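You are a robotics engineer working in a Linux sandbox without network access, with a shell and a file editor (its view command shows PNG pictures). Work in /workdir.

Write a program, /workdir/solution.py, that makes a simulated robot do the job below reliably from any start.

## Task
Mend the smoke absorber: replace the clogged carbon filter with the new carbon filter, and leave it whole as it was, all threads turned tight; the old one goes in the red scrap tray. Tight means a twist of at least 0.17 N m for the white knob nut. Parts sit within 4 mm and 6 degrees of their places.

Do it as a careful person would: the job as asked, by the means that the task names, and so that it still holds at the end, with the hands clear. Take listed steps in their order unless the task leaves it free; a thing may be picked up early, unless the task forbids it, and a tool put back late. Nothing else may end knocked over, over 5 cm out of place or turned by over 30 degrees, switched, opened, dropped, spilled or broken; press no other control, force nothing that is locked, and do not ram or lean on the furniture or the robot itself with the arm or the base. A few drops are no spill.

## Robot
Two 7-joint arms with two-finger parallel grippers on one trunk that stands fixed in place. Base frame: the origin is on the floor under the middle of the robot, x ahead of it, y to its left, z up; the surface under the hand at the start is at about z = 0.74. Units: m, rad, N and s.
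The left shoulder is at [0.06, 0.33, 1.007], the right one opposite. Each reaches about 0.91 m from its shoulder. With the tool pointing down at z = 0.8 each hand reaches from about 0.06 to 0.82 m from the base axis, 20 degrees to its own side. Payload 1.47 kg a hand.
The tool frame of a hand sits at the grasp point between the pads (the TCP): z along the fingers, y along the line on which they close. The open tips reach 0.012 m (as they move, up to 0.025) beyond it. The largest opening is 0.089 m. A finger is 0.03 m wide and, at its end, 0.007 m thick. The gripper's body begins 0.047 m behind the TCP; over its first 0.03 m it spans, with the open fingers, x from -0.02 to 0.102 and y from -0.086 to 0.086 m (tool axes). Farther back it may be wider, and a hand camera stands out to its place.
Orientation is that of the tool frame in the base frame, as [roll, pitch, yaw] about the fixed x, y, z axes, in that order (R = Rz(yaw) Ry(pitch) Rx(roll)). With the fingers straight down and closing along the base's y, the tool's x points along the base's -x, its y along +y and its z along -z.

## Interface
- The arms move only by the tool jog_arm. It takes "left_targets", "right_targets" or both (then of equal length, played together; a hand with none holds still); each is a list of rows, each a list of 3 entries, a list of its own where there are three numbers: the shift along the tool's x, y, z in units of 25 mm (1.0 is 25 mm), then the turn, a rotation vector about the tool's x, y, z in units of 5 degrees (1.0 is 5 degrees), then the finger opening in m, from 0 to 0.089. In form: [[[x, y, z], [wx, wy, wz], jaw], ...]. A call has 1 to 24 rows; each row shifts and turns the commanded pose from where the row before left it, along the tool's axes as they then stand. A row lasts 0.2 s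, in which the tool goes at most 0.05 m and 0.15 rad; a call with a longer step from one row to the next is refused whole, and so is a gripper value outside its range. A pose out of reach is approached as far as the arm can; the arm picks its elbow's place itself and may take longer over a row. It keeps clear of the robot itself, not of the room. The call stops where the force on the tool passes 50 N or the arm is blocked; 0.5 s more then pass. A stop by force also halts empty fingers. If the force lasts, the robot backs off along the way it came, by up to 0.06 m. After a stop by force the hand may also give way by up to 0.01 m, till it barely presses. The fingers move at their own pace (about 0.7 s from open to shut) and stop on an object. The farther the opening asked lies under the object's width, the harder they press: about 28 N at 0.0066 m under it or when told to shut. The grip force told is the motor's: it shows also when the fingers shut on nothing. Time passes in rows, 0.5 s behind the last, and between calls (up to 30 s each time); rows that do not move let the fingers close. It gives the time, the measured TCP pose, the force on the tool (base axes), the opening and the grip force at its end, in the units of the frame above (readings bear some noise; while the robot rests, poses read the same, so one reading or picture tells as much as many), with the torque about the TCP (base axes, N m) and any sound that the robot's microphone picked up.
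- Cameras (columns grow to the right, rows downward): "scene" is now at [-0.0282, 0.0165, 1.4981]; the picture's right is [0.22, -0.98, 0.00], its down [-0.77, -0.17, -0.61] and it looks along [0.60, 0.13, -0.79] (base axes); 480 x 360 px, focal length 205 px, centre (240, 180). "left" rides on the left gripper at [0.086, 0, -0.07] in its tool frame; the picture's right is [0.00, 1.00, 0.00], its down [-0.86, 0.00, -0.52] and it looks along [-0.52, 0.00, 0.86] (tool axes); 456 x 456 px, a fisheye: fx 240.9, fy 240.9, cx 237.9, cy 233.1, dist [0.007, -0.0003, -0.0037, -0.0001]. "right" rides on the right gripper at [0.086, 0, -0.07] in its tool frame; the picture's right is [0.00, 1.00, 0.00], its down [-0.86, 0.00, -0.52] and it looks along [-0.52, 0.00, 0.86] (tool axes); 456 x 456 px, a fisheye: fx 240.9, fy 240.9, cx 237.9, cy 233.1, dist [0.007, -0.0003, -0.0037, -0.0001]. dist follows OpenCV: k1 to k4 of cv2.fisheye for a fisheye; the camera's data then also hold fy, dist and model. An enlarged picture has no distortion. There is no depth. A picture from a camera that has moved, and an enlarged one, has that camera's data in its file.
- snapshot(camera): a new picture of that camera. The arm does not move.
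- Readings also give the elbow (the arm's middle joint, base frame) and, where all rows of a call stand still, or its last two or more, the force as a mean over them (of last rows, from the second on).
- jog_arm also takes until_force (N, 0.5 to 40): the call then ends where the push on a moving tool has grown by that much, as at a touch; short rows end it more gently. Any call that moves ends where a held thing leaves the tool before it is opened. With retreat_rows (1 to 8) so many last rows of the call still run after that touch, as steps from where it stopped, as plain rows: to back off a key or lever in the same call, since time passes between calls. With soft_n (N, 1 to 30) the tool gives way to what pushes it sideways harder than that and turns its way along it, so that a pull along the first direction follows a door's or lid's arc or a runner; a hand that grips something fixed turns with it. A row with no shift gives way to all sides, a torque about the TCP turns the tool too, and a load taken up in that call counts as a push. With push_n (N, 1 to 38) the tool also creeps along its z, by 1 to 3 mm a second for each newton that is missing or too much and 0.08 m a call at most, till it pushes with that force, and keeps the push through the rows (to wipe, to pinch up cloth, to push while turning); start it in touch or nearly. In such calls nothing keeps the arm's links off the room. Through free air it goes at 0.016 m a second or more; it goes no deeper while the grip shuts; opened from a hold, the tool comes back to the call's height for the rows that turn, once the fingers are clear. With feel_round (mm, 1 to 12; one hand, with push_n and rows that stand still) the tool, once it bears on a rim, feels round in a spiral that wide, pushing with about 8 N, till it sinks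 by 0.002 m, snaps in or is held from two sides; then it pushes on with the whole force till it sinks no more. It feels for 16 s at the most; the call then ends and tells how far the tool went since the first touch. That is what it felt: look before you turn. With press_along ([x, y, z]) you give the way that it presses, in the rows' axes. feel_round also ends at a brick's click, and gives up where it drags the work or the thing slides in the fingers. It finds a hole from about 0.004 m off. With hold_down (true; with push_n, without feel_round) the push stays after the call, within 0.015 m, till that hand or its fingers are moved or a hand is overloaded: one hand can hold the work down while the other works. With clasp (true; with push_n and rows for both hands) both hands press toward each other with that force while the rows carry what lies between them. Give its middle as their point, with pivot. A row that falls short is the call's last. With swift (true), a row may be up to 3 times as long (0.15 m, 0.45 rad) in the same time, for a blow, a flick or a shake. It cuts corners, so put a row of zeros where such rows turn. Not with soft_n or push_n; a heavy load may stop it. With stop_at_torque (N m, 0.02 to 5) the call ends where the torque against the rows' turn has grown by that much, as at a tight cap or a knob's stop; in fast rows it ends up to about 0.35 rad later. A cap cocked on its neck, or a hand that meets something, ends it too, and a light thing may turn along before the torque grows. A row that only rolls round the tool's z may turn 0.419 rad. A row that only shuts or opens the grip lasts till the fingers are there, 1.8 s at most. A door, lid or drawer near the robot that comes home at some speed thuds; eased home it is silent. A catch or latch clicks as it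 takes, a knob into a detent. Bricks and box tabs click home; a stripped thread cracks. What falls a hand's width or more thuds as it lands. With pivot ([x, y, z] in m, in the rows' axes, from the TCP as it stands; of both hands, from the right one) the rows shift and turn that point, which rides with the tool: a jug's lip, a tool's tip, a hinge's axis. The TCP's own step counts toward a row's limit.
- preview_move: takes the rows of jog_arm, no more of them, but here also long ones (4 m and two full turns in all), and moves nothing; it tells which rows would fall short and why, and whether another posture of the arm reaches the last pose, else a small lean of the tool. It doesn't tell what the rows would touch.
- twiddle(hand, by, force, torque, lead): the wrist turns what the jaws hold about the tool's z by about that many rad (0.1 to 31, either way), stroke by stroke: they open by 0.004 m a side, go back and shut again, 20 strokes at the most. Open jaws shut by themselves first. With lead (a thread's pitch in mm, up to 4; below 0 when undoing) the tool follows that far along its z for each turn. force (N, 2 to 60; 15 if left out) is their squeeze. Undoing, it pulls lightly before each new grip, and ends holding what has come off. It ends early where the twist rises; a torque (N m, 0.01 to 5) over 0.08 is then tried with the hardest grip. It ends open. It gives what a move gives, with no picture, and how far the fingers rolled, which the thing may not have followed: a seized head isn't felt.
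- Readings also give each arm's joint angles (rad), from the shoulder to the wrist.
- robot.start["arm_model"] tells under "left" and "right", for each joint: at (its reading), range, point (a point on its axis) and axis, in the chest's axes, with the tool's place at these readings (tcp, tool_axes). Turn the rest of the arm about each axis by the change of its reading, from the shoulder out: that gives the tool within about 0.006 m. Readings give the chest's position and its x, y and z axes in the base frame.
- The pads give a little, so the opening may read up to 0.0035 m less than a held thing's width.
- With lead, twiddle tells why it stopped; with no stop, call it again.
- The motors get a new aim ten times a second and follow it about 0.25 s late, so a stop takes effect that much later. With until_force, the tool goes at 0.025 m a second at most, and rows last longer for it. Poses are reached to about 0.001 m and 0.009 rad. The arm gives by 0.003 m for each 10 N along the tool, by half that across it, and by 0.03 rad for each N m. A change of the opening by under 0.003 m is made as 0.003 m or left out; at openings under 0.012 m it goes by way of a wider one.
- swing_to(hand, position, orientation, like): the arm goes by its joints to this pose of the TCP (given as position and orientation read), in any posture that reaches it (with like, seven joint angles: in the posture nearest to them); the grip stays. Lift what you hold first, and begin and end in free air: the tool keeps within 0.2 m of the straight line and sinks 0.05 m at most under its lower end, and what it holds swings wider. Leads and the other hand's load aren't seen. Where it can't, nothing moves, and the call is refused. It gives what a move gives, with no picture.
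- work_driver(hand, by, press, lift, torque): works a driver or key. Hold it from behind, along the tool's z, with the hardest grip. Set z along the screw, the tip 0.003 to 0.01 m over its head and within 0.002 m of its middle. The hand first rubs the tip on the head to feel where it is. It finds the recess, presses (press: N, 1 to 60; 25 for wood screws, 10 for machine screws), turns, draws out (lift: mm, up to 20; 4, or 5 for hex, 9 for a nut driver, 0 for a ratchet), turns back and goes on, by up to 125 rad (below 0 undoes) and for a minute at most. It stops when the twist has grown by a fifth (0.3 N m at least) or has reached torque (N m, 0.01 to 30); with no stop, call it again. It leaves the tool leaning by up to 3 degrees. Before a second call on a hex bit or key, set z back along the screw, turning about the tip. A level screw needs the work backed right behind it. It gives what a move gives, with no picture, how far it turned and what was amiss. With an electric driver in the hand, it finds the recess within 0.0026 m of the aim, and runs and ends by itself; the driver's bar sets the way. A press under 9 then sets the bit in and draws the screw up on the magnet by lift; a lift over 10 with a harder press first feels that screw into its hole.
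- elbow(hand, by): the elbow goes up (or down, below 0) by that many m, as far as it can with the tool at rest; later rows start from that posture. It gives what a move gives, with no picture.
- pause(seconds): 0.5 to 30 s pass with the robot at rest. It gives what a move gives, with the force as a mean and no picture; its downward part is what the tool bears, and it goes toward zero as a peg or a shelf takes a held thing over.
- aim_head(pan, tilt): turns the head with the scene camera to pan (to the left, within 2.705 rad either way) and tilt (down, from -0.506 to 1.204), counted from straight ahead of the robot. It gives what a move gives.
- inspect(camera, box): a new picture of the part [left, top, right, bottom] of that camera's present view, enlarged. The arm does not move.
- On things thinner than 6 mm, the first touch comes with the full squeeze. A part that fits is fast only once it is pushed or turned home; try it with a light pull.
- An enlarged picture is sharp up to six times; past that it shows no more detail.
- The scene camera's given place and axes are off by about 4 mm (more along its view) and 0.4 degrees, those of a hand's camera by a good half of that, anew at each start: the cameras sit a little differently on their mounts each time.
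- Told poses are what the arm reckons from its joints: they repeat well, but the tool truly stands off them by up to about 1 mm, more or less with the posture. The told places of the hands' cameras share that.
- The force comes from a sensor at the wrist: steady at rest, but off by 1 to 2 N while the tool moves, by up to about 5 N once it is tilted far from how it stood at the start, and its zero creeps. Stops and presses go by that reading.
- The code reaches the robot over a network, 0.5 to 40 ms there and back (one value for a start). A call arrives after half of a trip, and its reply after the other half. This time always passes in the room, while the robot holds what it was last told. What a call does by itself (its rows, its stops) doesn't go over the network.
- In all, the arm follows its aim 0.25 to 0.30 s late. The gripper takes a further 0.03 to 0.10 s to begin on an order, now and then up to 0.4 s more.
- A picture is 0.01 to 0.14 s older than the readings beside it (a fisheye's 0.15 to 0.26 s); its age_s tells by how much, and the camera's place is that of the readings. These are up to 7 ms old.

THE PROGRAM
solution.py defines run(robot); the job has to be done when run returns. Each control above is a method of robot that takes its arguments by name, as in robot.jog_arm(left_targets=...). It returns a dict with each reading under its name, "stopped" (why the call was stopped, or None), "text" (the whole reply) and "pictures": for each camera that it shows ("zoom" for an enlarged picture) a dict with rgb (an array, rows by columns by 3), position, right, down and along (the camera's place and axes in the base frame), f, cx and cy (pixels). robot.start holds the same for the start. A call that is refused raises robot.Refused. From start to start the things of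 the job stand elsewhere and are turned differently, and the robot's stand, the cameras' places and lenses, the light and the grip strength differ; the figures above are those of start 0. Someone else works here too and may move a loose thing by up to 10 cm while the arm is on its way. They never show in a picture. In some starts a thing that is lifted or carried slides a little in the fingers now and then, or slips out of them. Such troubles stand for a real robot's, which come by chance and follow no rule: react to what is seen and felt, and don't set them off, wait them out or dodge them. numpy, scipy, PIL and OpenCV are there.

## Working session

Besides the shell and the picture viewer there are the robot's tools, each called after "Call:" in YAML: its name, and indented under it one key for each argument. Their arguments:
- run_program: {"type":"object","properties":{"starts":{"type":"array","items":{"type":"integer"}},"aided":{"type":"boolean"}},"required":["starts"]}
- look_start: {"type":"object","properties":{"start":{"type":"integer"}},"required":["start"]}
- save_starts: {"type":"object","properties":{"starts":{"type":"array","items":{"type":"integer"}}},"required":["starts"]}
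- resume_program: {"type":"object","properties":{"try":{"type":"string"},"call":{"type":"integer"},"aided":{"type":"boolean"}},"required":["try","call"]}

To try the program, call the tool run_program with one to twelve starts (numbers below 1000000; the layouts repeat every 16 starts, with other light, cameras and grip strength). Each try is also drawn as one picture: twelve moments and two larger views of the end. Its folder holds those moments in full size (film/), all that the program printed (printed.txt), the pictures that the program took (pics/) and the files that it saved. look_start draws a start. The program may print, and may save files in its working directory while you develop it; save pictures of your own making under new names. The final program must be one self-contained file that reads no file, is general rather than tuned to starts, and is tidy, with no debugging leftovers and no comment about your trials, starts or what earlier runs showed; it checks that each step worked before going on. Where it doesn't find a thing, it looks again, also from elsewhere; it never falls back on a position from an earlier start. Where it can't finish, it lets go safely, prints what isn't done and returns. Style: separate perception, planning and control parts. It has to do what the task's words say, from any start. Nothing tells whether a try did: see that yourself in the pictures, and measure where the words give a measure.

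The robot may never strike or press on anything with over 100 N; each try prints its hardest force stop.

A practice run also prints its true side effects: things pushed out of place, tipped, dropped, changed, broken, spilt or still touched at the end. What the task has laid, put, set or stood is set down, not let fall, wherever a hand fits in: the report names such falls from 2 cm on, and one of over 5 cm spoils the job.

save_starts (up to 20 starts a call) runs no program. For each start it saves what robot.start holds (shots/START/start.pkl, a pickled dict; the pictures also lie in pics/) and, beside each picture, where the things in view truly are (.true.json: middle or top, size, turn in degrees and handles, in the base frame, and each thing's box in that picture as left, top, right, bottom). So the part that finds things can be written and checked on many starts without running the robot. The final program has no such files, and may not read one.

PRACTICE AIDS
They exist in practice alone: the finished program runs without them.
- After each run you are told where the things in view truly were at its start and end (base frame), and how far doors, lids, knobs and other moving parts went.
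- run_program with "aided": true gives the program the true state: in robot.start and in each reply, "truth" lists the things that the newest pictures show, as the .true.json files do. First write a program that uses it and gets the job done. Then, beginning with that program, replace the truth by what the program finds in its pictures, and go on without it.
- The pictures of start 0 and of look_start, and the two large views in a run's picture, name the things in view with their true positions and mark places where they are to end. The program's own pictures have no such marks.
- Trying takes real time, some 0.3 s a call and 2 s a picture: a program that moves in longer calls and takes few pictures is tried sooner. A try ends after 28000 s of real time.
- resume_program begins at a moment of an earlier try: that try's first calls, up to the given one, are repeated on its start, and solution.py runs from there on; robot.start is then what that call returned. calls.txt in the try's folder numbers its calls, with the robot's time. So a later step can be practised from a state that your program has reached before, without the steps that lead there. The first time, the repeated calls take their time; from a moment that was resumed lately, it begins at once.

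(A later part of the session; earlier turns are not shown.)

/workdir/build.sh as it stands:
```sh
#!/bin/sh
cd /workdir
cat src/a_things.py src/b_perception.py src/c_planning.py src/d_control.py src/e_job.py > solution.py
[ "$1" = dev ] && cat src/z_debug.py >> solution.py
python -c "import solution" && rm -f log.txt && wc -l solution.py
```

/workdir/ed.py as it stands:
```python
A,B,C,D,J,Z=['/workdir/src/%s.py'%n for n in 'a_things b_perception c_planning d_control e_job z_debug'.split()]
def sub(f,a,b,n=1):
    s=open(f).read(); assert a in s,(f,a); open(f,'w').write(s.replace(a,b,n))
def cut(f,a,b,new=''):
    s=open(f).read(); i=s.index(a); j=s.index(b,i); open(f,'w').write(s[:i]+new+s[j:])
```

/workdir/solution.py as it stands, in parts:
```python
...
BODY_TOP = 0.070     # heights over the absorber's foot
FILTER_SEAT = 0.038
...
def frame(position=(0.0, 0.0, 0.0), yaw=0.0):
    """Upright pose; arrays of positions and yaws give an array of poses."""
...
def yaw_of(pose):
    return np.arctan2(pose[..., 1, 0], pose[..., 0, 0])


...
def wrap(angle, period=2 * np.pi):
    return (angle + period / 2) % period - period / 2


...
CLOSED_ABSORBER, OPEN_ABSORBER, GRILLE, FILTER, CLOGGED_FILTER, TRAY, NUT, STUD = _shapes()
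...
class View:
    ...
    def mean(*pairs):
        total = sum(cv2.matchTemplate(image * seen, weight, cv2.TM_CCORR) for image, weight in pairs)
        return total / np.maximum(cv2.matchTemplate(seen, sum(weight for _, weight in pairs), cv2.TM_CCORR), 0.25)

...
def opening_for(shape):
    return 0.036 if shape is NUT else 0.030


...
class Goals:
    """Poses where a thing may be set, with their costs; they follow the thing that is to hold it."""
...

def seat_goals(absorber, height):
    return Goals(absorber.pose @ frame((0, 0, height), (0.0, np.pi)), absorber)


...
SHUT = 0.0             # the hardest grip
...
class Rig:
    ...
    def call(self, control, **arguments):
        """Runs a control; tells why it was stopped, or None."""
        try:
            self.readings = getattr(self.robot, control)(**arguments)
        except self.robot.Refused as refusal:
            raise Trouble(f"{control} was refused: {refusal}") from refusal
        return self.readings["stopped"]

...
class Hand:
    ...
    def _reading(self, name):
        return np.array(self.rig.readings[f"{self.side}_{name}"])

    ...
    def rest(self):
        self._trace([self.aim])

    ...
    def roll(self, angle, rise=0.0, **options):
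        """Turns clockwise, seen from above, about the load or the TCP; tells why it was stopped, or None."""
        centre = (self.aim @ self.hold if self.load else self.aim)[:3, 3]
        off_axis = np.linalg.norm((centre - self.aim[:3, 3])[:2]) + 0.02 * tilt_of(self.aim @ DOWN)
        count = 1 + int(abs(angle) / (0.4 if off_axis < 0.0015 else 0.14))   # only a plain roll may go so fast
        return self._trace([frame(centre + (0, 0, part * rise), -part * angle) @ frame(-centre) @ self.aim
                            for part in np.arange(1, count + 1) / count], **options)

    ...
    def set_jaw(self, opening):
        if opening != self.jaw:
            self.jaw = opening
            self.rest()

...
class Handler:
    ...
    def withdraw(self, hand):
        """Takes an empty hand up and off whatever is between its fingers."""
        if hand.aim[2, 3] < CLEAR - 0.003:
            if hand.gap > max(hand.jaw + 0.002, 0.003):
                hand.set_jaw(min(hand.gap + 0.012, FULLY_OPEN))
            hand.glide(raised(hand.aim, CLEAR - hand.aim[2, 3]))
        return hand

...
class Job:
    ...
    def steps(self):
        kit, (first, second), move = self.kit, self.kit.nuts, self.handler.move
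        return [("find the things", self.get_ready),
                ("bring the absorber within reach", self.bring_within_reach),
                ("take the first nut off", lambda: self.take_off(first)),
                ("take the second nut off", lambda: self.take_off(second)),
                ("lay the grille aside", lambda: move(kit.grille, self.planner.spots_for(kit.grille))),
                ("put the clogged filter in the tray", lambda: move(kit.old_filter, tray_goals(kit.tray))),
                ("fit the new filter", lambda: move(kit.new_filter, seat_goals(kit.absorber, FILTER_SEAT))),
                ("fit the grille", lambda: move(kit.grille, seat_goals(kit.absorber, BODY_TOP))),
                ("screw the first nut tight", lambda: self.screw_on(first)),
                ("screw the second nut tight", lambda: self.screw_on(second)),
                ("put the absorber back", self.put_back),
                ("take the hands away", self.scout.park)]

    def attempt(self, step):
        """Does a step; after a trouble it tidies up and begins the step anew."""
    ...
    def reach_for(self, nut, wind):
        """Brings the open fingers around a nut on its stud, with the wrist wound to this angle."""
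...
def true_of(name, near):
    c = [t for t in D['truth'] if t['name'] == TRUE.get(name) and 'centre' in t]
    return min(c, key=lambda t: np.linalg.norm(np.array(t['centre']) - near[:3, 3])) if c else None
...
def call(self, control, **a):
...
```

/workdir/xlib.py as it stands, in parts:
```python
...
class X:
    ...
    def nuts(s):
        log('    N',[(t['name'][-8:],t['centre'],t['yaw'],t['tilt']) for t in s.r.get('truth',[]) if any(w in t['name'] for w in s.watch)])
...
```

Call:
run_program:
  starts: [33,44,45,46,47,48,49,50,51,52,53,54]
  aided: true

```text
start 33: the program ran to its end; ended at 727 s after 414 calls; force stops 0; side effects: none; picture: runs/020_start33/film.png
truly, at the start (base frame, m): smoke absorber middle [0.684, -0.016, 0.783], turned 35.0 degrees; new carbon filter middle [0.446, -0.105, 0.754], turned 12.0 degrees; absorber grille middle [0.684, -0.016, 0.822], turned 35.0 degrees; white knob nut middle [0.623, -0.059, 0.822], turned 35.0 degrees; white knob nut middle [0.746, 0.027, 0.822], turned 35.0 degrees; clogged carbon filter middle [0.684, -0.016, 0.792], turned 35.0 degrees; red scrap tray top [0.4, 0.085, 0.744], turned 0.0 degrees; scrap tray middle [0.4, 0.085, 0.754], turned 0.0 degrees; leaflet middle [0.647, 0.345, 0.873], turned 3.0 degrees
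truly, at the end (base frame, m): smoke absorber middle [0.684, -0.017, 0.783], turned 35.0 degrees; new carbon filter middle [0.685, -0.017, 0.792], turned 35.0 degrees; absorber grille middle [0.685, -0.017, 0.822], turned 35.0 degrees; white knob nut middle [0.623, -0.06, 0.822], turned -6.0 degrees; white knob nut middle [0.746, 0.026, 0.822], turned 50.0 degrees; clogged carbon filter middle [0.4, 0.086, 0.758], turned 0.0 degrees; red scrap tray top [0.4, 0.085, 0.744], turned 0.0 degrees; leaflet middle [0.647, 0.345, 0.873], turned 3.0 degrees; scrap tray middle [0.4, 0.085, 0.754], turned 0.0 degrees
truly, parts that move: brown kit box inner wall turns from 90 (shut) to 0 (open) degrees: 0 at the start, 0 to 0 on the way, 0 at the end; brown kit box wall top turns from 90 (shut) to 0 (open) degrees: -0 at the start, -0 to -0 on the way, -0 at the end; brown kit box left front ear turns from 90 (shut) to 0 (open) degrees: -0 at the start, -0 to -0 on the way, -0 at the end; brown kit box front wall turns from 90 (shut) to 0 (open) degrees: -0 at the start, -0 to -0 on the way, -0 at the end; brown kit box right front ear turns from 90 (shut) to 0 (open) degrees: -0 at the start, -0 to -0 on the way, -0 at the end
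The smoke absorber is mended.

start 44: the program ran to its end; ended at 834 s after 479 calls; force stops 0; side effects: none; picture: runs/020_start44/film.png
truly, at the start (base frame, m): smoke absorber middle [0.633, 0.123, 0.783], turned 4.0 degrees; new carbon filter middle [0.621, -0.118, 0.754], turned -77.0 degrees; absorber grille middle [0.633, 0.123, 0.822], turned 4.0 degrees; white knob nut middle [0.558, 0.118, 0.822], turned 4.0 degrees; white knob nut middle [0.708, 0.128, 0.822], turned 4.0 degrees; clogged carbon filter middle [0.633, 0.123, 0.792], turned 4.0 degrees; red scrap tray top [0.4, 0.085, 0.744], turned 0.0 degrees; scrap tray middle [0.4, 0.085, 0.754], turned 0.0 degrees; leaflet middle [0.672, 0.327, 0.873], turned 4.0 degrees
truly, at the end (base frame, m): smoke absorber middle [0.632, 0.123, 0.783], turned 4.0 degrees; new carbon filter middle [0.632, 0.123, 0.792], turned 4.0 degrees; absorber grille middle [0.633, 0.123, 0.822], turned 4.0 degrees; white knob nut middle [0.557, 0.118, 0.822], turned -33.0 degrees; white knob nut middle [0.707, 0.128, 0.822], turned 11.0 degrees; clogged carbon filter middle [0.4, 0.086, 0.758], turned 0.0 degrees; red scrap tray top [0.4, 0.085, 0.744], turned 0.0 degrees; leaflet middle [0.672, 0.327, 0.873], turned 4.0 degrees; scrap tray middle [0.4, 0.085, 0.754], turned 0.0 degrees
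truly, parts that move: brown kit box inner wall turns from 90 (shut) to 0 (open) degrees: 0 at the start, 0 to 0 on the way, 0 at the end; brown kit box left front ear turns from 90 (shut) to 0 (open) degrees: -0 at the start, -0 to -0 on the way, -0 at the end; brown kit box wall top turns from 90 (shut) to 0 (open) degrees: -0 at the start, -0 to -0 on the way, -0 at the end; brown kit box front wall turns from 90 (shut) to 0 (open) degrees: -0 at the start, -0 to -0 on the way, -0 at the end
The smoke absorber is mended.

start 45: the program ran to its end; ended at 701 s after 411 calls; force stops 0; side effects: none; picture: runs/020_start45/film.png
truly, at the start (base frame, m): smoke absorber middle [0.692, 0.005, 0.783], turned -23.0 degrees; new carbon filter middle [0.452, -0.103, 0.754], turned 121.0 degrees; absorber grille middle [0.692, 0.005, 0.822], turned -23.0 degrees; white knob nut middle [0.622, 0.034, 0.822], turned -23.0 degrees; white knob nut middle [0.761, -0.024, 0.822], turned -23.0 degrees; clogged carbon filter middle [0.692, 0.005, 0.792], turned -23.0 degrees; red scrap tray top [0.4, 0.085, 0.744], turned 0.0 degrees; scrap tray middle [0.4, 0.085, 0.754], turned 0.0 degrees; leaflet middle [0.607, 0.339, 0.873], turned 8.0 degrees
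truly, at the end (base frame, m): smoke absorber middle [0.691, 0.005, 0.783], turned -23.0 degrees; new carbon filter middle [0.691, 0.004, 0.792], turned 157.0 degrees; absorber grille middle [0.691, 0.005, 0.822], turned -23.0 degrees; white knob nut middle [0.622, 0.034, 0.822], turned -79.0 degrees; white knob nut middle [0.76, -0.024, 0.822], turned -90.0 degrees; clogged carbon filter middle [0.401, 0.085, 0.758], turned 0.0 degrees; red scrap tray top [0.4, 0.085, 0.744], turned 0.0 degrees; leaflet middle [0.607, 0.339, 0.873], turned 8.0 degrees; scrap tray middle [0.4, 0.085, 0.754], turned 0.0 degrees
truly, parts that move: brown kit box inner wall turns from 90 (shut) to 0 (open) degrees: 0 at the start, 0 to 0 on the way, 0 at the end; brown kit box wall top turns from 90 (shut) to 0 (open) degrees: -0 at the start, -0 to -0 on the way, -0 at the end; brown kit box right front ear turns from 90 (shut) to 0 (open) degrees: -0 at the start, -0 to -0 on the way, -0 at the end; brown kit box front wall turns from 90 (shut) to 0 (open) degrees: -0 at the start, -0 to -0 on the way, -0 at the end; brown kit box left front ear turns from 90 (shut) to 0 (open) degrees: -0 at the start, -0 to -0 on the way, -0 at the end
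The smoke absorber is mended.

start 46: the program ran to its end; ended at 737 s after 414 calls; force stops 0; side effects: none; picture: runs/020_start46/film.png
truly, at the start (base frame, m): smoke absorber middle [0.694, 0.04, 0.783], turned 32.0 degrees; new carbon filter middle [0.43, -0.125, 0.754], turned 173.0 degrees; absorber grille middle [0.694, 0.04, 0.822], turned 32.0 degrees; white knob nut middle [0.631, 0.0, 0.822], turned 32.0 degrees; white knob nut middle [0.758, 0.079, 0.822], turned 32.0 degrees; clogged carbon filter middle [0.694, 0.04, 0.792], turned 32.0 degrees; red scrap tray top [0.451, 0.072, 0.744], turned 2.0 degrees; scrap tray middle [0.451, 0.072, 0.754], turned 2.0 degrees; leaflet middle [0.618, 0.334, 0.873], turned -9.0 degrees
truly, at the end (base frame, m): smoke absorber middle [0.695, 0.04, 0.783], turned 32.0 degrees; new carbon filter middle [0.695, 0.041, 0.792], turned -148.0 degrees; absorber grille middle [0.695, 0.04, 0.822], turned 32.0 degrees; white knob nut middle [0.631, 0.001, 0.822], turned -166.0 degrees; white knob nut middle [0.758, 0.08, 0.822], turned -100.0 degrees; clogged carbon filter middle [0.452, 0.071, 0.758], turned 93.0 degrees; red scrap tray top [0.451, 0.072, 0.744], turned 2.0 degrees; leaflet middle [0.618, 0.334, 0.873], turned -9.0 degrees
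truly, parts that move: brown kit box inner wall turns from 90 (shut) to 0 (open) degrees: 0 at the start, 0 to 0 on the way, 0 at the end; brown kit box wall top turns from 90 (shut) to 0 (open) degrees: -0 at the start, -0 to -0 on the way, -0 at the end; brown kit box left front ear turns from 90 (shut) to 0 (open) degrees: -0 at the start, -0 to -0 on the way, -0 at the end; brown kit box front wall turns from 90 (shut) to 0 (open) degrees: -0 at the start, -0 to -0 on the way, -0 at the end; brown kit box right front ear turns from 90 (shut) to 0 (open) degrees: -0 at the start, -0 to -0 on the way, -0 at the end
The smoke absorber is mended.

start 47: the program ran to its end; ended at 732 s after 431 calls; force stops 0; side effects: none; picture: runs/020_start47/film.png
truly, at the start (base frame, m): smoke absorber middle [0.651, 0.161, 0.783], turned 3.0 degrees; new carbon filter middle [0.696, -0.064, 0.754], turned -89.0 degrees; absorber grille middle [0.651, 0.161, 0.822], turned 3.0 degrees; white knob nut middle [0.576, 0.156, 0.822], turned 3.0 degrees; white knob nut middle [0.726, 0.165, 0.822], turned 3.0 degrees; clogged carbon filter middle [0.651, 0.161, 0.792], turned 3.0 degrees; red scrap tray top [0.434, -0.001, 0.744], turned 16.0 degrees; leaflet middle [0.65, 0.371, 0.873], turned 1.0 degrees; scrap tray middle [0.434, -0.001, 0.754], turned 16.0 degrees
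truly, at the end (base frame, m): smoke absorber middle [0.65, 0.161, 0.783], turned 3.0 degrees; new carbon filter middle [0.65, 0.161, 0.792], turned -176.0 degrees; absorber grille middle [0.651, 0.161, 0.822], turned 4.0 degrees; white knob nut middle [0.576, 0.156, 0.822], turned -50.0 degrees; white knob nut middle [0.725, 0.165, 0.822], turned 24.0 degrees; clogged carbon filter middle [0.434, 0.0, 0.758], turned 17.0 degrees; red scrap tray top [0.434, -0.001, 0.744], turned 16.0 degrees; leaflet middle [0.65, 0.371, 0.873], turned 1.0 degrees
truly, parts that move: brown kit box inner wall turns from 90 (shut) to 0 (open) degrees: 0 at the start, 0 to 0 on the way, 0 at the end; brown kit box left front ear turns from 90 (shut) to 0 (open) degrees: -0 at the start, -0 to -0 on the way, -0 at the end; brown kit box wall top turns from 90 (shut) to 0 (open) degrees: -0 at the start, -0 to -0 on the way, -0 at the end; brown kit box front wall turns from 90 (shut) to 0 (open) degrees: -0 at the start, -0 to -0 on the way, -0 at the end
The smoke absorber is mended.

start 48: the program ran to its end; ended at 638 s after 353 calls; force stops 0; side effects: none; picture: runs/020_start48/film.png
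truly, at the start (base frame, m): smoke absorber middle [0.645, 0.164, 0.783], turned 59.0 degrees; new carbon filter middle [0.441, -0.012, 0.754], turned 164.0 degrees; absorber grille middle [0.645, 0.164, 0.822], turned 59.0 degrees; white knob nut middle [0.606, 0.101, 0.822], turned 59.0 degrees; white knob nut middle [0.684, 0.228, 0.822], turned 59.0 degrees; clogged carbon filter middle [0.645, 0.164, 0.792], turned 59.0 degrees; red scrap tray top [0.427, 0.171, 0.744], turned -5.0 degrees; leaflet middle [0.515, 0.44, 0.873], turned -6.0 degrees; scrap tray middle [0.427, 0.171, 0.754], turned -5.0 degrees
truly, at the end (base frame, m): smoke absorber middle [0.645, 0.166, 0.783], turned 58.0 degrees; new carbon filter middle [0.645, 0.165, 0.792], turned -122.0 degrees; absorber grille middle [0.645, 0.166, 0.822], turned 58.0 degrees; white knob nut middle [0.606, 0.102, 0.822], turned 136.0 degrees; white knob nut middle [0.685, 0.229, 0.822], turned -11.0 degrees; clogged carbon filter middle [0.428, 0.172, 0.758], turned 85.0 degrees; red scrap tray top [0.427, 0.171, 0.744], turned -5.0 degrees; leaflet middle [0.515, 0.44, 0.873], turned -6.0 degrees; scrap tray middle [0.427, 0.171, 0.754], turned -5.0 degrees
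truly, parts that move: brown kit box inner wall turns from 90 (shut) to 0 (open) degrees: 0 at the start, 0 to 0 on the way, 0 at the end; brown kit box wall top turns from 90 (shut) to 0 (open) degrees: -0 at the start, -0 to -0 on the way, -0 at the end; brown kit box left front ear turns from 90 (shut) to 0 (open) degrees: -0 at the start, -0 to -0 on the way, -0 at the end; brown kit box front wall turns from 90 (shut) to 0 (open) degrees: -0 at the start, -0 to -0 on the way, -0 at the end; brown kit box right front ear turns from 90 (shut) to 0 (open) degrees: -0 at the start, -0 to -0 on the way, -0 at the end
The smoke absorber is mended.

start 49: the program ran to its end; ended at 720 s after 412 calls; force stops 0; side effects: none; picture: runs/020_start49/film.png
truly, at the start (base frame, m): smoke absorber middle [0.684, -0.016, 0.783], turned 35.0 degrees; new carbon filter middle [0.446, -0.105, 0.754], turned 12.0 degrees; absorber grille middle [0.684, -0.016, 0.822], turned 35.0 degrees; white knob nut middle [0.623, -0.059, 0.822], turned 35.0 degrees; white knob nut middle [0.746, 0.027, 0.822], turned 35.0 degrees; clogged carbon filter middle [0.684, -0.016, 0.792], turned 35.0 degrees; red scrap tray top [0.4, 0.085, 0.744], turned 0.0 degrees; scrap tray middle [0.4, 0.085, 0.754], turned 0.0 degrees; leaflet middle [0.647, 0.345, 0.873], turned 3.0 degrees
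truly, at the end (base frame, m): smoke absorber middle [0.686, -0.017, 0.783], turned 35.0 degrees; new carbon filter middle [0.685, -0.018, 0.792], turned 35.0 degrees; absorber grille middle [0.685, -0.018, 0.822], turned 35.0 degrees; white knob nut middle [0.624, -0.06, 0.822], turned -6.0 degrees; white knob nut middle [0.747, 0.025, 0.822], turned 23.0 degrees; clogged carbon filter middle [0.4, 0.086, 0.758], turned 0.0 degrees; red scrap tray top [0.4, 0.085, 0.744], turned 0.0 degrees; leaflet middle [0.647, 0.345, 0.873], turned 3.0 degrees; scrap tray middle [0.4, 0.085, 0.754], turned 0.0 degrees
truly, parts that move: brown kit box inner wall turns from 90 (shut) to 0 (open) degrees: 0 at the start, 0 to 0 on the way, 0 at the end; brown kit box wall top turns from 90 (shut) to 0 (open) degrees: -0 at the start, -0 to -0 on the way, -0 at the end; brown kit box left front ear turns from 90 (shut) to 0 (open) degrees: -0 at the start, -0 to -0 on the way, -0 at the end; brown kit box front wall turns from 90 (shut) to 0 (open) degrees: -0 at the start, -0 to -0 on the way, -0 at the end; brown kit box right front ear turns from 90 (shut) to 0 (open) degrees: -0 at the start, -0 to -0 on the way, -0 at the end
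The smoke absorber is mended.

start 50: the program ran to its end; ended at 710 s after 414 calls; force stops 0; side effects: none; picture: runs/020_start50/film.png
truly, at the start (base frame, m): smoke absorber middle [0.696, -0.044, 0.783], turned -53.0 degrees; new carbon filter middle [0.438, -0.094, 0.754], turned -102.0 degrees; absorber grille middle [0.696, -0.044, 0.822], turned -53.0 degrees; white knob nut middle [0.651, 0.016, 0.822], turned -53.0 degrees; white knob nut middle [0.742, -0.104, 0.822], turned -53.0 degrees; clogged carbon filter middle [0.696, -0.044, 0.792], turned -53.0 degrees; red scrap tray top [0.45, 0.085, 0.744], turned 0.0 degrees; scrap tray middle [0.45, 0.085, 0.754], turned 0.0 degrees; leaflet middle [0.622, 0.32, 0.873], turned 1.0 degrees
truly, at the end (base frame, m): smoke absorber middle [0.697, -0.044, 0.783], turned -53.0 degrees; new carbon filter middle [0.697, -0.043, 0.792], turned -53.0 degrees; absorber grille middle [0.697, -0.044, 0.822], turned -53.0 degrees; white knob nut middle [0.651, 0.016, 0.822], turned -153.0 degrees; white knob nut middle [0.742, -0.103, 0.822], turned 88.0 degrees; clogged carbon filter middle [0.451, 0.085, 0.758], turned -90.0 degrees; red scrap tray top [0.45, 0.085, 0.744], turned 0.0 degrees; leaflet middle [0.622, 0.32, 0.873], turned 1.0 degrees; scrap tray middle [0.45, 0.085, 0.754], turned 0.0 degrees
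truly, parts that move: brown kit box inner wall turns from 90 (shut) to 0 (open) degrees: 0 at the start, 0 to 0 on the way, 0 at the end; brown kit box wall top turns from 90 (shut) to 0 (open) degrees: -0 at the start, -0 to -0 on the way, -0 at the end; brown kit box left front ear turns from 90 (shut) to 0 (open) degrees: -0 at the start, -0 to -0 on the way, -0 at the end; brown kit box front wall turns from 90 (shut) to 0 (open) degrees: -0 at the start, -0 to -0 on the way, -0 at the end
The smoke absorber is mended.

start 51: the program ran to its end; ended at 784 s after 446 calls; force stops 0; side effects: none; picture: runs/020_start51/film.png
truly, at the start (base frame, m): smoke absorber middle [0.671, 0.12, 0.783], turned 0.0 degrees; new carbon filter middle [0.454, -0.064, 0.754], turned 132.0 degrees; absorber grille middle [0.671, 0.12, 0.822], turned 0.0 degrees; white knob nut middle [0.596, 0.12, 0.822], turned 0.0 degrees; white knob nut middle [0.746, 0.12, 0.822], turned 0.0 degrees; clogged carbon filter middle [0.671, 0.12, 0.792], turned 0.0 degrees; red scrap tray top [0.679, -0.088, 0.744], turned 109.0 degrees; scrap tray middle [0.679, -0.088, 0.754], turned 109.0 degrees; leaflet middle [0.683, 0.325, 0.873], turned 5.0 degrees
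truly, at the end (base frame, m): smoke absorber middle [0.671, 0.121, 0.783], turned 0.0 degrees; new carbon filter middle [0.671, 0.122, 0.792], turned 180.0 degrees; absorber grille middle [0.671, 0.12, 0.822], turned 0.0 degrees; white knob nut middle [0.596, 0.121, 0.822], turned 162.0 degrees; white knob nut middle [0.746, 0.121, 0.822], turned -81.0 degrees; clogged carbon filter middle [0.679, -0.088, 0.758], turned 19.0 degrees; red scrap tray top [0.679, -0.088, 0.744], turned 109.0 degrees; leaflet middle [0.683, 0.325, 0.873], turned 5.0 degrees
truly, parts that move: brown kit box inner wall turns from 90 (shut) to 0 (open) degrees: 0 at the start, 0 to 0 on the way, 0 at the end; brown kit box wall top turns from 90 (shut) to 0 (open) degrees: -0 at the start, -0 to -0 on the way, -0 at the end; brown kit box left front ear turns from 90 (shut) to 0 (open) degrees: -0 at the start, -0 to -0 on the way, -0 at the end; brown kit box front wall turns from 90 (shut) to 0 (open) degrees: -0 at the start, -0 to -0 on the way, -0 at the end
The smoke absorber is mended.

start 52: the program ran to its end; ended at 723 s after 405 calls; force stops 0; side effects: none; picture: runs/020_start52/film.png
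truly, at the start (base frame, m): smoke absorber middle [0.698, 0.046, 0.783], turned 52.0 degrees; new carbon filter middle [0.489, -0.107, 0.754], turned -23.0 degrees; absorber grille middle [0.698, 0.046, 0.822], turned 52.0 degrees; white knob nut middle [0.651, -0.013, 0.822], turned 52.0 degrees; white knob nut middle [0.745, 0.104, 0.822], turned 52.0 degrees; clogged carbon filter middle [0.698, 0.046, 0.792], turned 52.0 degrees; red scrap tray top [0.45, 0.085, 0.744], turned 0.0 degrees; leaflet middle [0.675, 0.324, 0.873], turned 10.0 degrees; scrap tray middle [0.45, 0.085, 0.754], turned 0.0 degrees
truly, at the end (base frame, m): smoke absorber middle [0.699, 0.045, 0.783], turned 52.0 degrees; new carbon filter middle [0.699, 0.045, 0.792], turned 52.0 degrees; absorber grille middle [0.699, 0.044, 0.822], turned 52.0 degrees; white knob nut middle [0.653, -0.014, 0.822], turned 43.0 degrees; white knob nut middle [0.745, 0.104, 0.822], turned -21.0 degrees; clogged carbon filter middle [0.45, 0.085, 0.758], turned 90.0 degrees; red scrap tray top [0.45, 0.085, 0.744], turned 0.0 degrees; leaflet middle [0.675, 0.324, 0.873], turned 10.0 degrees; scrap tray middle [0.45, 0.085, 0.754], turned 0.0 degrees
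truly, parts that move: brown kit box inner wall turns from 90 (shut) to 0 (open) degrees: 0 at the start, 0 to 0 on the way, 0 at the end; brown kit box wall top turns from 90 (shut) to 0 (open) degrees: -0 at the start, -0 to -0 on the way, -0 at the end; brown kit box right front ear turns from 90 (shut) to 0 (open) degrees: -0 at the start, -0 to -0 on the way, -0 at the end; brown kit box front wall turns from 90 (shut) to 0 (open) degrees: -0 at the start, -0 to -0 on the way, -0 at the end; brown kit box left front ear turns from 90 (shut) to 0 (open) degrees: -0 at the start, -0 to -0 on the way, -0 at the end
The smoke absorber is mended.

start 53: the program ran to its end; ended at 730 s after 417 calls; force stops 0; side effects: none; picture: runs/020_start53/film.png
truly, at the start (base frame, m): smoke absorber middle [0.681, -0.047, 0.783], turned -16.0 degrees; new carbon filter middle [0.45, -0.099, 0.754], turned 69.0 degrees; absorber grille middle [0.681, -0.047, 0.822], turned -16.0 degrees; white knob nut middle [0.608, -0.026, 0.822], turned -16.0 degrees; white knob nut middle [0.753, -0.067, 0.822], turned -16.0 degrees; clogged carbon filter middle [0.681, -0.047, 0.792], turned -16.0 degrees; red scrap tray top [0.45, 0.085, 0.744], turned 0.0 degrees; scrap tray middle [0.45, 0.085, 0.754], turned 0.0 degrees; leaflet middle [0.717, 0.32, 0.873], turned 6.0 degrees
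truly, at the end (base frame, m): smoke absorber middle [0.68, -0.047, 0.783], turned -16.0 degrees; new carbon filter middle [0.68, -0.046, 0.792], turned 165.0 degrees; absorber grille middle [0.68, -0.047, 0.822], turned -16.0 degrees; white knob nut middle [0.607, -0.026, 0.822], turned -89.0 degrees; white knob nut middle [0.752, -0.067, 0.822], turned 121.0 degrees; clogged carbon filter middle [0.451, 0.086, 0.758], turned -90.0 degrees; red scrap tray top [0.45, 0.085, 0.744], turned 0.0 degrees; scrap tray middle [0.45, 0.085, 0.754], turned 0.0 degrees
truly, parts that move: brown kit box inner wall turns from 90 (shut) to 0 (open) degrees: 0 at the start, 0 to 0 on the way, 0 at the end; brown kit box wall top turns from 90 (shut) to 0 (open) degrees: -0 at the start, -0 to -0 on the way, -0 at the end; brown kit box left front ear turns from 90 (shut) to 0 (open) degrees: -0 at the start, -0 to -0 on the way, -0 at the end; brown kit box front wall turns from 90 (shut) to 0 (open) degrees: -0 at the start, -0 to -0 on the way, -0 at the end
The smoke absorber is mended.

start 54: the program ran to its end; ended at 699 s after 407 calls; force stops 0; side effects: none; picture: runs/020_start54/film.png
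truly, at the start (base frame, m): smoke absorber middle [0.669, 0.042, 0.783], turned 30.0 degrees; new carbon filter middle [0.403, -0.105, 0.754], turned 113.0 degrees; absorber grille middle [0.669, 0.042, 0.822], turned 30.0 degrees; white knob nut middle [0.604, 0.004, 0.822], turned 30.0 degrees; white knob nut middle [0.734, 0.08, 0.822], turned 30.0 degrees; clogged carbon filter middle [0.669, 0.042, 0.792], turned 30.0 degrees; red scrap tray top [0.4, 0.085, 0.744], turned 0.0 degrees; leaflet middle [0.557, 0.344, 0.873], turned 5.0 degrees; scrap tray middle [0.4, 0.085, 0.754], turned 0.0 degrees
truly, at the end (base frame, m): smoke absorber middle [0.669, 0.043, 0.783], turned 31.0 degrees; new carbon filter middle [0.669, 0.043, 0.792], turned 31.0 degrees; absorber grille middle [0.67, 0.043, 0.822], turned 30.0 degrees; white knob nut middle [0.604, 0.005, 0.822], turned -34.0 degrees; white knob nut middle [0.733, 0.081, 0.822], turned -44.0 degrees; clogged carbon filter middle [0.401, 0.086, 0.758], turned 0.0 degrees; red scrap tray top [0.4, 0.085, 0.744], turned 0.0 degrees; leaflet middle [0.557, 0.344, 0.873], turned 5.0 degrees; scrap tray middle [0.4, 0.085, 0.754], turned 0.0 degrees
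truly, parts that move: brown kit box inner wall turns from 90 (shut) to 0 (open) degrees: 0 at the start, 0 to 0 on the way, 0 at the end; brown kit box wall top turns from 90 (shut) to 0 (open) degrees: -0 at the start, -0 to -0 on the way, -0 at the end; brown kit box left front ear turns from 90 (shut) to 0 (open) degrees: -0 at the start, -0 to -0 on the way, -0 at the end; brown kit box front wall turns from 90 (shut) to 0 (open) degrees: -0 at the start, -0 to -0 on the way, -0 at the end; brown kit box right front ear turns from 90 (shut) to 0 (open) degrees: -0 at the start, -0 to -0 on the way, -0 at the end
The smoke absorber is mended.
```

```bash
cd /workdir && for i in 33 44 45 46 47 48 49 50 51 52 53 54; do echo $i $(grep -E 'TROUBLE|EVENT|LOWERED False' runs/020_start$i/log.txt | cut -c1-100); done; grep -h twidd runs/020_start4[45]/log.txt | sed -e 's/p\[.*gap/gap/' | cut -c1-330 | head -12; grep -h twidd runs/0{19,20}_start*/log.txt | wc -l
```

```text
33
44 TROUBLE in lift_off the grille slipped out of the fingers EVENT white knob nut moved [587. -23. 747.] -> [ 587. -104. 747.] tilt 0 TROUBLE in _pick the fingers missed the second nut TROUBLE in locate the second nut is not at its place
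45
46
47 TROUBLE in lift_off the new filter slipped out of the fingers
48
49
50
51 TROUBLE in lift_off the clogged filter slipped out of the fingers
52
53
54
  344 593.9 twidd l n0 gap37.3  the twist at the wrist rose to the torque asked for ['fingers rolled: 0.017', 'strokes: 2', 'stopped: the twist at the wrist rose to the torque asked for']
  345 605.7 twidd l n0 gap35.9  the twist at the wrist rose to the torque asked for ['fingers rolled: 0.017', 'strokes: 2', 'stopped: the twist at the wrist rose to the torque asked for']
  452 791.6 twidd l n0 gap37.3  the twist at the wrist rose to the torque asked for ['fingers rolled: 0.175', 'strokes: 2', 'stopped: the twist at the wrist rose to the torque asked for']
  453 803.0 twidd l n0 gap35.9  the twist at the wrist rose to the torque asked for ['fingers rolled: 0.017', 'strokes: 2', 'stopped: the twist at the wrist rose to the torque asked for']
  309 510.8 twidd l n0 gap37.2  the twist at the wrist rose to the torque asked for ['fingers rolled: 0.017', 'strokes: 2', 'stopped: the twist at the wrist rose to the torque asked for']
  310 522.3 twidd l n0 gap37.2  the twist at the wrist rose to the torque asked for ['fingers rolled: 0.017', 'strokes: 2', 'stopped: the twist at the wrist rose to the torque asked for']
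  381 650.6 twidd r n0 gap37.2  the twist at the wrist rose to the torque asked for ['fingers rolled: 0.297', 'strokes: 2', 'stopped: the twist at the wrist rose to the torque asked for']
  382 661.9 twidd r n0 gap36.0  the twist at the wrist rose to the torque asked for ['fingers rolled: 0.017', 'strokes: 2', 'stopped: the twist at the wrist rose to the torque asked for']
94
```

View /workdir/runs/020_start44/film.png

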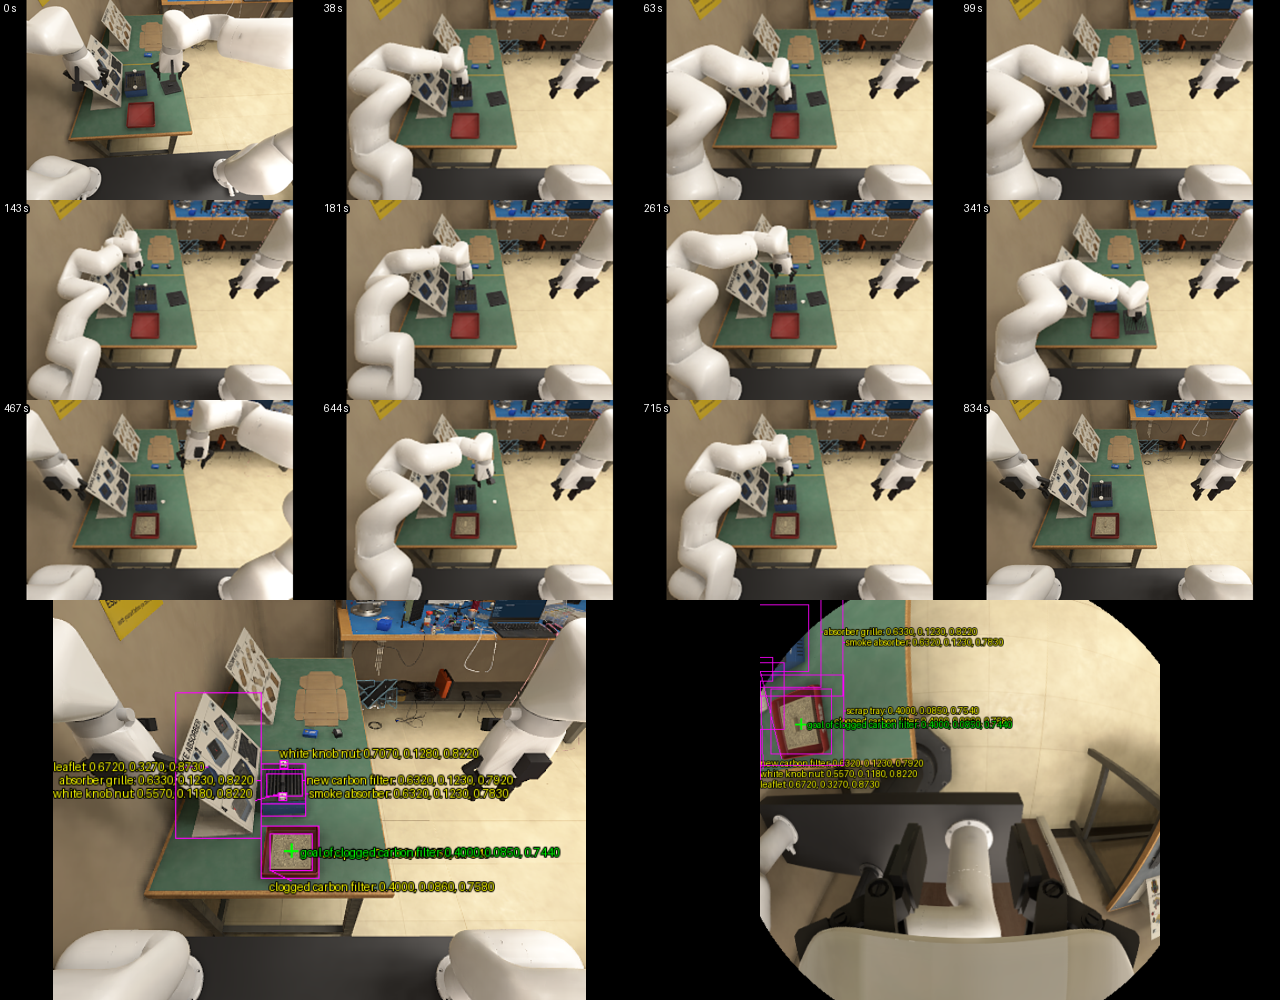

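```bash
cd /workdir && grep -ohiE "'[^']*(sound|heard|crack|thud|click)[^']*'" runs/0{19,20}_start*/log.txt | sort | uniq -c; python - <<'E'
from ed import *
sub(C,'''def seat_goals(absorber, height):
    return Goals(absorber.pose @ frame((0, 0, height), (0.0, np.pi)), absorber)''','''def filter_goals(absorber):
    return Goals(absorber.pose @ frame((0, 0, FILTER_SEAT), (0.0, np.pi)), absorber)


def grille_goals(absorber):
    """The grille fits either way round; the way it came off is preferred."""
    return Goals(absorber.pose @ frame((0, 0, BODY_TOP), (0.0, np.pi)), absorber, np.array([0.0, 5.0]))''')
sub(J,"seat_goals(kit.absorber, FILTER_SEAT)","filter_goals(kit.absorber)")
sub(J,"seat_goals(kit.absorber, BODY_TOP)","grille_goals(kit.absorber)")
E
cat > src/x_tq.py <<'E'

def _probe(job, nut, sign, label):
    hand, _ = job.reach_for(nut, 0.0)
    hand.set_jaw(SHUT); hand.rest()
    t0 = hand._reading('ft_torque')[2]; y0 = yaw_of(hand.pose); out = []
    for k in range(22):
        hand.roll(sign * 0.02); out.append(round(float(hand._reading('ft_torque')[2] - t0), 2))
        if sign > 0 and abs(out[-1]) > 0.2: break
    print(label, nut.name, out, 'yaw', round(float(np.degrees(wrap(yaw_of(hand.pose) - y0))), 1))
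    hand.set_jaw(opening_for(NUT)); job.handler.withdraw(hand)
def _run(robot):
    job = Job(robot); steps = job.steps()
    for _, s in steps[:2]: job.attempt(s)
    _probe(job, job.kit.nuts[0], -1, 'as found, undoing')
    for _, s in steps[2:10]: job.attempt(s)
    for nut in job.kit.nuts: _probe(job, nut, -1, 'after, undoing')
E
./build.sh dev && cat src/x_tq.py >> solution.py
```

```text
2080 solution.py
```

Call:
run_program:
  starts: [55,56]
  aided: true

```text
start 55: the program ran to its end; ended at 763 s after 490 calls; force stops 0; side effects: none; picture: runs/021_start55/film.png
truly, at the start (base frame, m): smoke absorber middle [0.669, 0.074, 0.783], turned 26.0 degrees; new carbon filter middle [0.407, -0.11, 0.754], turned 10.0 degrees; absorber grille middle [0.669, 0.074, 0.822], turned 26.0 degrees; white knob nut middle [0.601, 0.042, 0.822], turned 26.0 degrees; white knob nut middle [0.736, 0.107, 0.822], turned 26.0 degrees; clogged carbon filter middle [0.669, 0.074, 0.792], turned 26.0 degrees; red scrap tray top [0.4, 0.085, 0.744], turned 0.0 degrees; scrap tray middle [0.4, 0.085, 0.754], turned 0.0 degrees; leaflet middle [0.564, 0.347, 0.873], turned -2.0 degrees
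truly, at the end (base frame, m): smoke absorber middle [0.627, 0.085, 0.783], turned 26.0 degrees; new carbon filter middle [0.628, 0.085, 0.792], turned 26.0 degrees; absorber grille middle [0.628, 0.085, 0.822], turned 26.0 degrees; white knob nut middle [0.56, 0.052, 0.822], turned 131.0 degrees; white knob nut middle [0.695, 0.118, 0.822], turned -17.0 degrees; clogged carbon filter middle [0.401, 0.086, 0.758], turned 0.0 degrees; red scrap tray top [0.4, 0.085, 0.744], turned 0.0 degrees; leaflet middle [0.564, 0.347, 0.873], turned -2.0 degrees; scrap tray middle [0.4, 0.085, 0.754], turned 0.0 degrees; pulse tester middle [0.985, 0.04, 0.75], turned 80.0 degrees; servo motor middle [0.984, -0.077, 0.75], turned 12.0 degrees; brown kit box inner wall middle [1.073, -0.01, 0.741], turned to 0.0 degrees (shut 90.0, open 0.0)
truly, parts that move: brown kit box inner wall turns from 90 (shut) to 0 (open) degrees: 0 at the start, 0 to 0 on the way, 0 at the end; brown kit box wall top turns from 90 (shut) to 0 (open) degrees: -0 at the start, -0 to -0 on the way, -0 at the end; brown kit box left front ear turns from 90 (shut) to 0 (open) degrees: -0 at the start, -0 to -0 on the way, -0 at the end; brown kit box front wall turns from 90 (shut) to 0 (open) degrees: -0 at the start, -0 to -0 on the way, -0 at the end; brown kit box right front ear turns from 90 (shut) to 0 (open) degrees: -0 at the start, -0 to -0 on the way, -0 at the end
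as found, undoing first nut [-0.05, -0.04, -0.03, -0.05, -0.05, -0.04, -0.03, -0.03, -0.03, -0.03, -0.04, -0.02, -0.04, -0.02, -0.03, -0.01, -0.03, -0.03, -0.01, -0.03, -0.02, -0.03] yaw 25.2
after, undoing first nut [-0.22, -0.24, -0.19, -0.14, -0.21, -0.19, -0.28, -0.28, -0.28, -0.23, -0.22, -0.25, -0.25, -0.18, -0.15, -0.1, -0.14, -0.16, -0.08, -0.2, -0.16, -0.13] yaw 25.2
after, undoing second nut [-0.2, -0.11, -0.16, -0.15, -0.14, -0.16, -0.14, -0.09, -0.08, -0.06, -0.05, -0.02, -0.05, -0.07, -0.05, -0.03, -0.04, -0.04, 0.0, -0.04, -0.01, -0.03] yaw 25.3

start 56: the program ran to its end; ended at 880 s after 568 calls; force stops 0; side effects: none; picture: runs/021_start56/film.png
truly, at the start (base frame, m): smoke absorber middle [0.702, -0.13, 0.783], turned -68.0 degrees; new carbon filter middle [0.58, 0.228, 0.754], turned -83.0 degrees; absorber grille middle [0.702, -0.13, 0.822], turned -68.0 degrees; white knob nut middle [0.675, -0.06, 0.822], turned -68.0 degrees; white knob nut middle [0.73, -0.2, 0.822], turned -68.0 degrees; clogged carbon filter middle [0.702, -0.13, 0.792], turned -68.0 degrees; red scrap tray top [0.781, 0.124, 0.744], turned -150.0 degrees; servo motor middle [0.623, -0.385, 0.75], turned -78.0 degrees
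truly, at the end (base frame, m): smoke absorber middle [0.621, -0.07, 0.783], turned -68.0 degrees; new carbon filter middle [0.622, -0.071, 0.792], turned -69.0 degrees; absorber grille middle [0.621, -0.07, 0.822], turned -68.0 degrees; white knob nut middle [0.594, -0.001, 0.822], turned -82.0 degrees; white knob nut middle [0.649, -0.14, 0.822], turned 132.0 degrees; clogged carbon filter middle [0.782, 0.123, 0.758], turned -60.0 degrees; red scrap tray top [0.781, 0.124, 0.744], turned -150.0 degrees; servo motor middle [0.623, -0.385, 0.75], turned -78.0 degrees; pulse tester middle [0.74, -0.385, 0.75], turned -10.0 degrees; scrap tray middle [0.781, 0.124, 0.754], turned -150.0 degrees; brown kit box inner wall middle [0.69, -0.473, 0.741], turned to 0.0 degrees (shut 90.0, open 0.0); brown kit box wall top middle [0.69, -0.5, 0.741], turned to -0.0 degrees (shut 90.0, open 0.0); leaflet middle [1.043, -0.053, 0.873], turned -86.0 degrees; brown kit box front wall middle [0.69, -0.528, 0.741], turned to -0.0 degrees (shut 90.0, open 0.0); brown kit box right front ear middle [0.584, -0.526, 0.741], turned to -0.0 degrees (shut 90.0, open 0.0); brown kit box left front ear middle [0.795, -0.526, 0.741], turned to -0.0 degrees (shut 90.0, open 0.0)
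truly, parts that move: brown kit box inner wall turns from 90 (shut) to 0 (open) degrees: 0 at the start, 0 to 0 on the way, 0 at the end; brown kit box right front ear turns from 90 (shut) to 0 (open) degrees: -0 at the start, -0 to -0 on the way, -0 at the end; brown kit box wall top turns from 90 (shut) to 0 (open) degrees: -0 at the start, -0 to -0 on the way, -0 at the end; brown kit box front wall turns from 90 (shut) to 0 (open) degrees: -0 at the start, -0 to -0 on the way, -0 at the end; brown kit box left front ear turns from 90 (shut) to 0 (open) degrees: -0 at the start, -0 to -0 on the way, -0 at the end; brown kit box right side turns from 90 (shut) to 0 (open) degrees: 0 at the start, 0 to 0 on the way, 0 at the end
as found, undoing first nut [-0.06, -0.05, -0.07, -0.04, -0.05, -0.02, -0.04, -0.04, -0.02, -0.04, -0.02, -0.03, -0.01, -0.01, -0.01, 0.0, -0.01, 0.02, -0.02, -0.03, -0.03, -0.02] yaw 25.3
after, undoing first nut [-0.15, -0.13, -0.13, -0.11, -0.07, -0.1, -0.11, -0.09, -0.05, -0.08, -0.08, -0.03, -0.09, -0.04, -0.05, -0.04, -0.04, -0.06, -0.02, -0.07, -0.04, -0.04] yaw 25.0
after, undoing second nut [-0.19, -0.03, -0.1, -0.09, -0.07, -0.1, -0.13, -0.12, -0.07, -0.1, -0.07, -0.08, -0.07, -0.07, -0.05, -0.02, -0.02, -0.03, -0.02, -0.02, -0.01, -0.03] yaw 25.3
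```

```bash
cd /workdir && cat > src/x_tq.py <<'E'

def _probe(job, nut, sign, label):
    hand, _ = job.reach_for(nut, 0.0)
    def tq(n=6):
        v = []
        for _ in range(n): hand.rig.call('pause', seconds=0.5); v.append(hand._reading('ft_torque')[2])
        return np.mean(v)
    def yaw():
        t = true_of(nut.name, nut.pose); return t and t['yaw']
    t0 = tq(16); hand.set_jaw(SHUT); hand.rest(); y0 = yaw(); out = [f'{tq() - t0:.2f}/0']
    for k in range(12):
        hand.roll(sign * (0.015 if k < 6 else 0.04)); y = yaw(); t = tq() - t0
        out.append(f'{t:.2f}/{wrap(y - y0, 360):.0f}')
    print(label, nut.name, ' '.join(out))
    hand.set_jaw(opening_for(NUT)); job.handler.withdraw(hand)
def _run(robot):
    job = Job(robot); steps = job.steps()
    for _, s in steps[:10]: job.attempt(s)
    for nut in job.kit.nuts: _probe(job, nut, 1, 'after, on')
E
./build.sh dev && cat src/x_tq.py >> solution.py
```

```text
2080 solution.py
```

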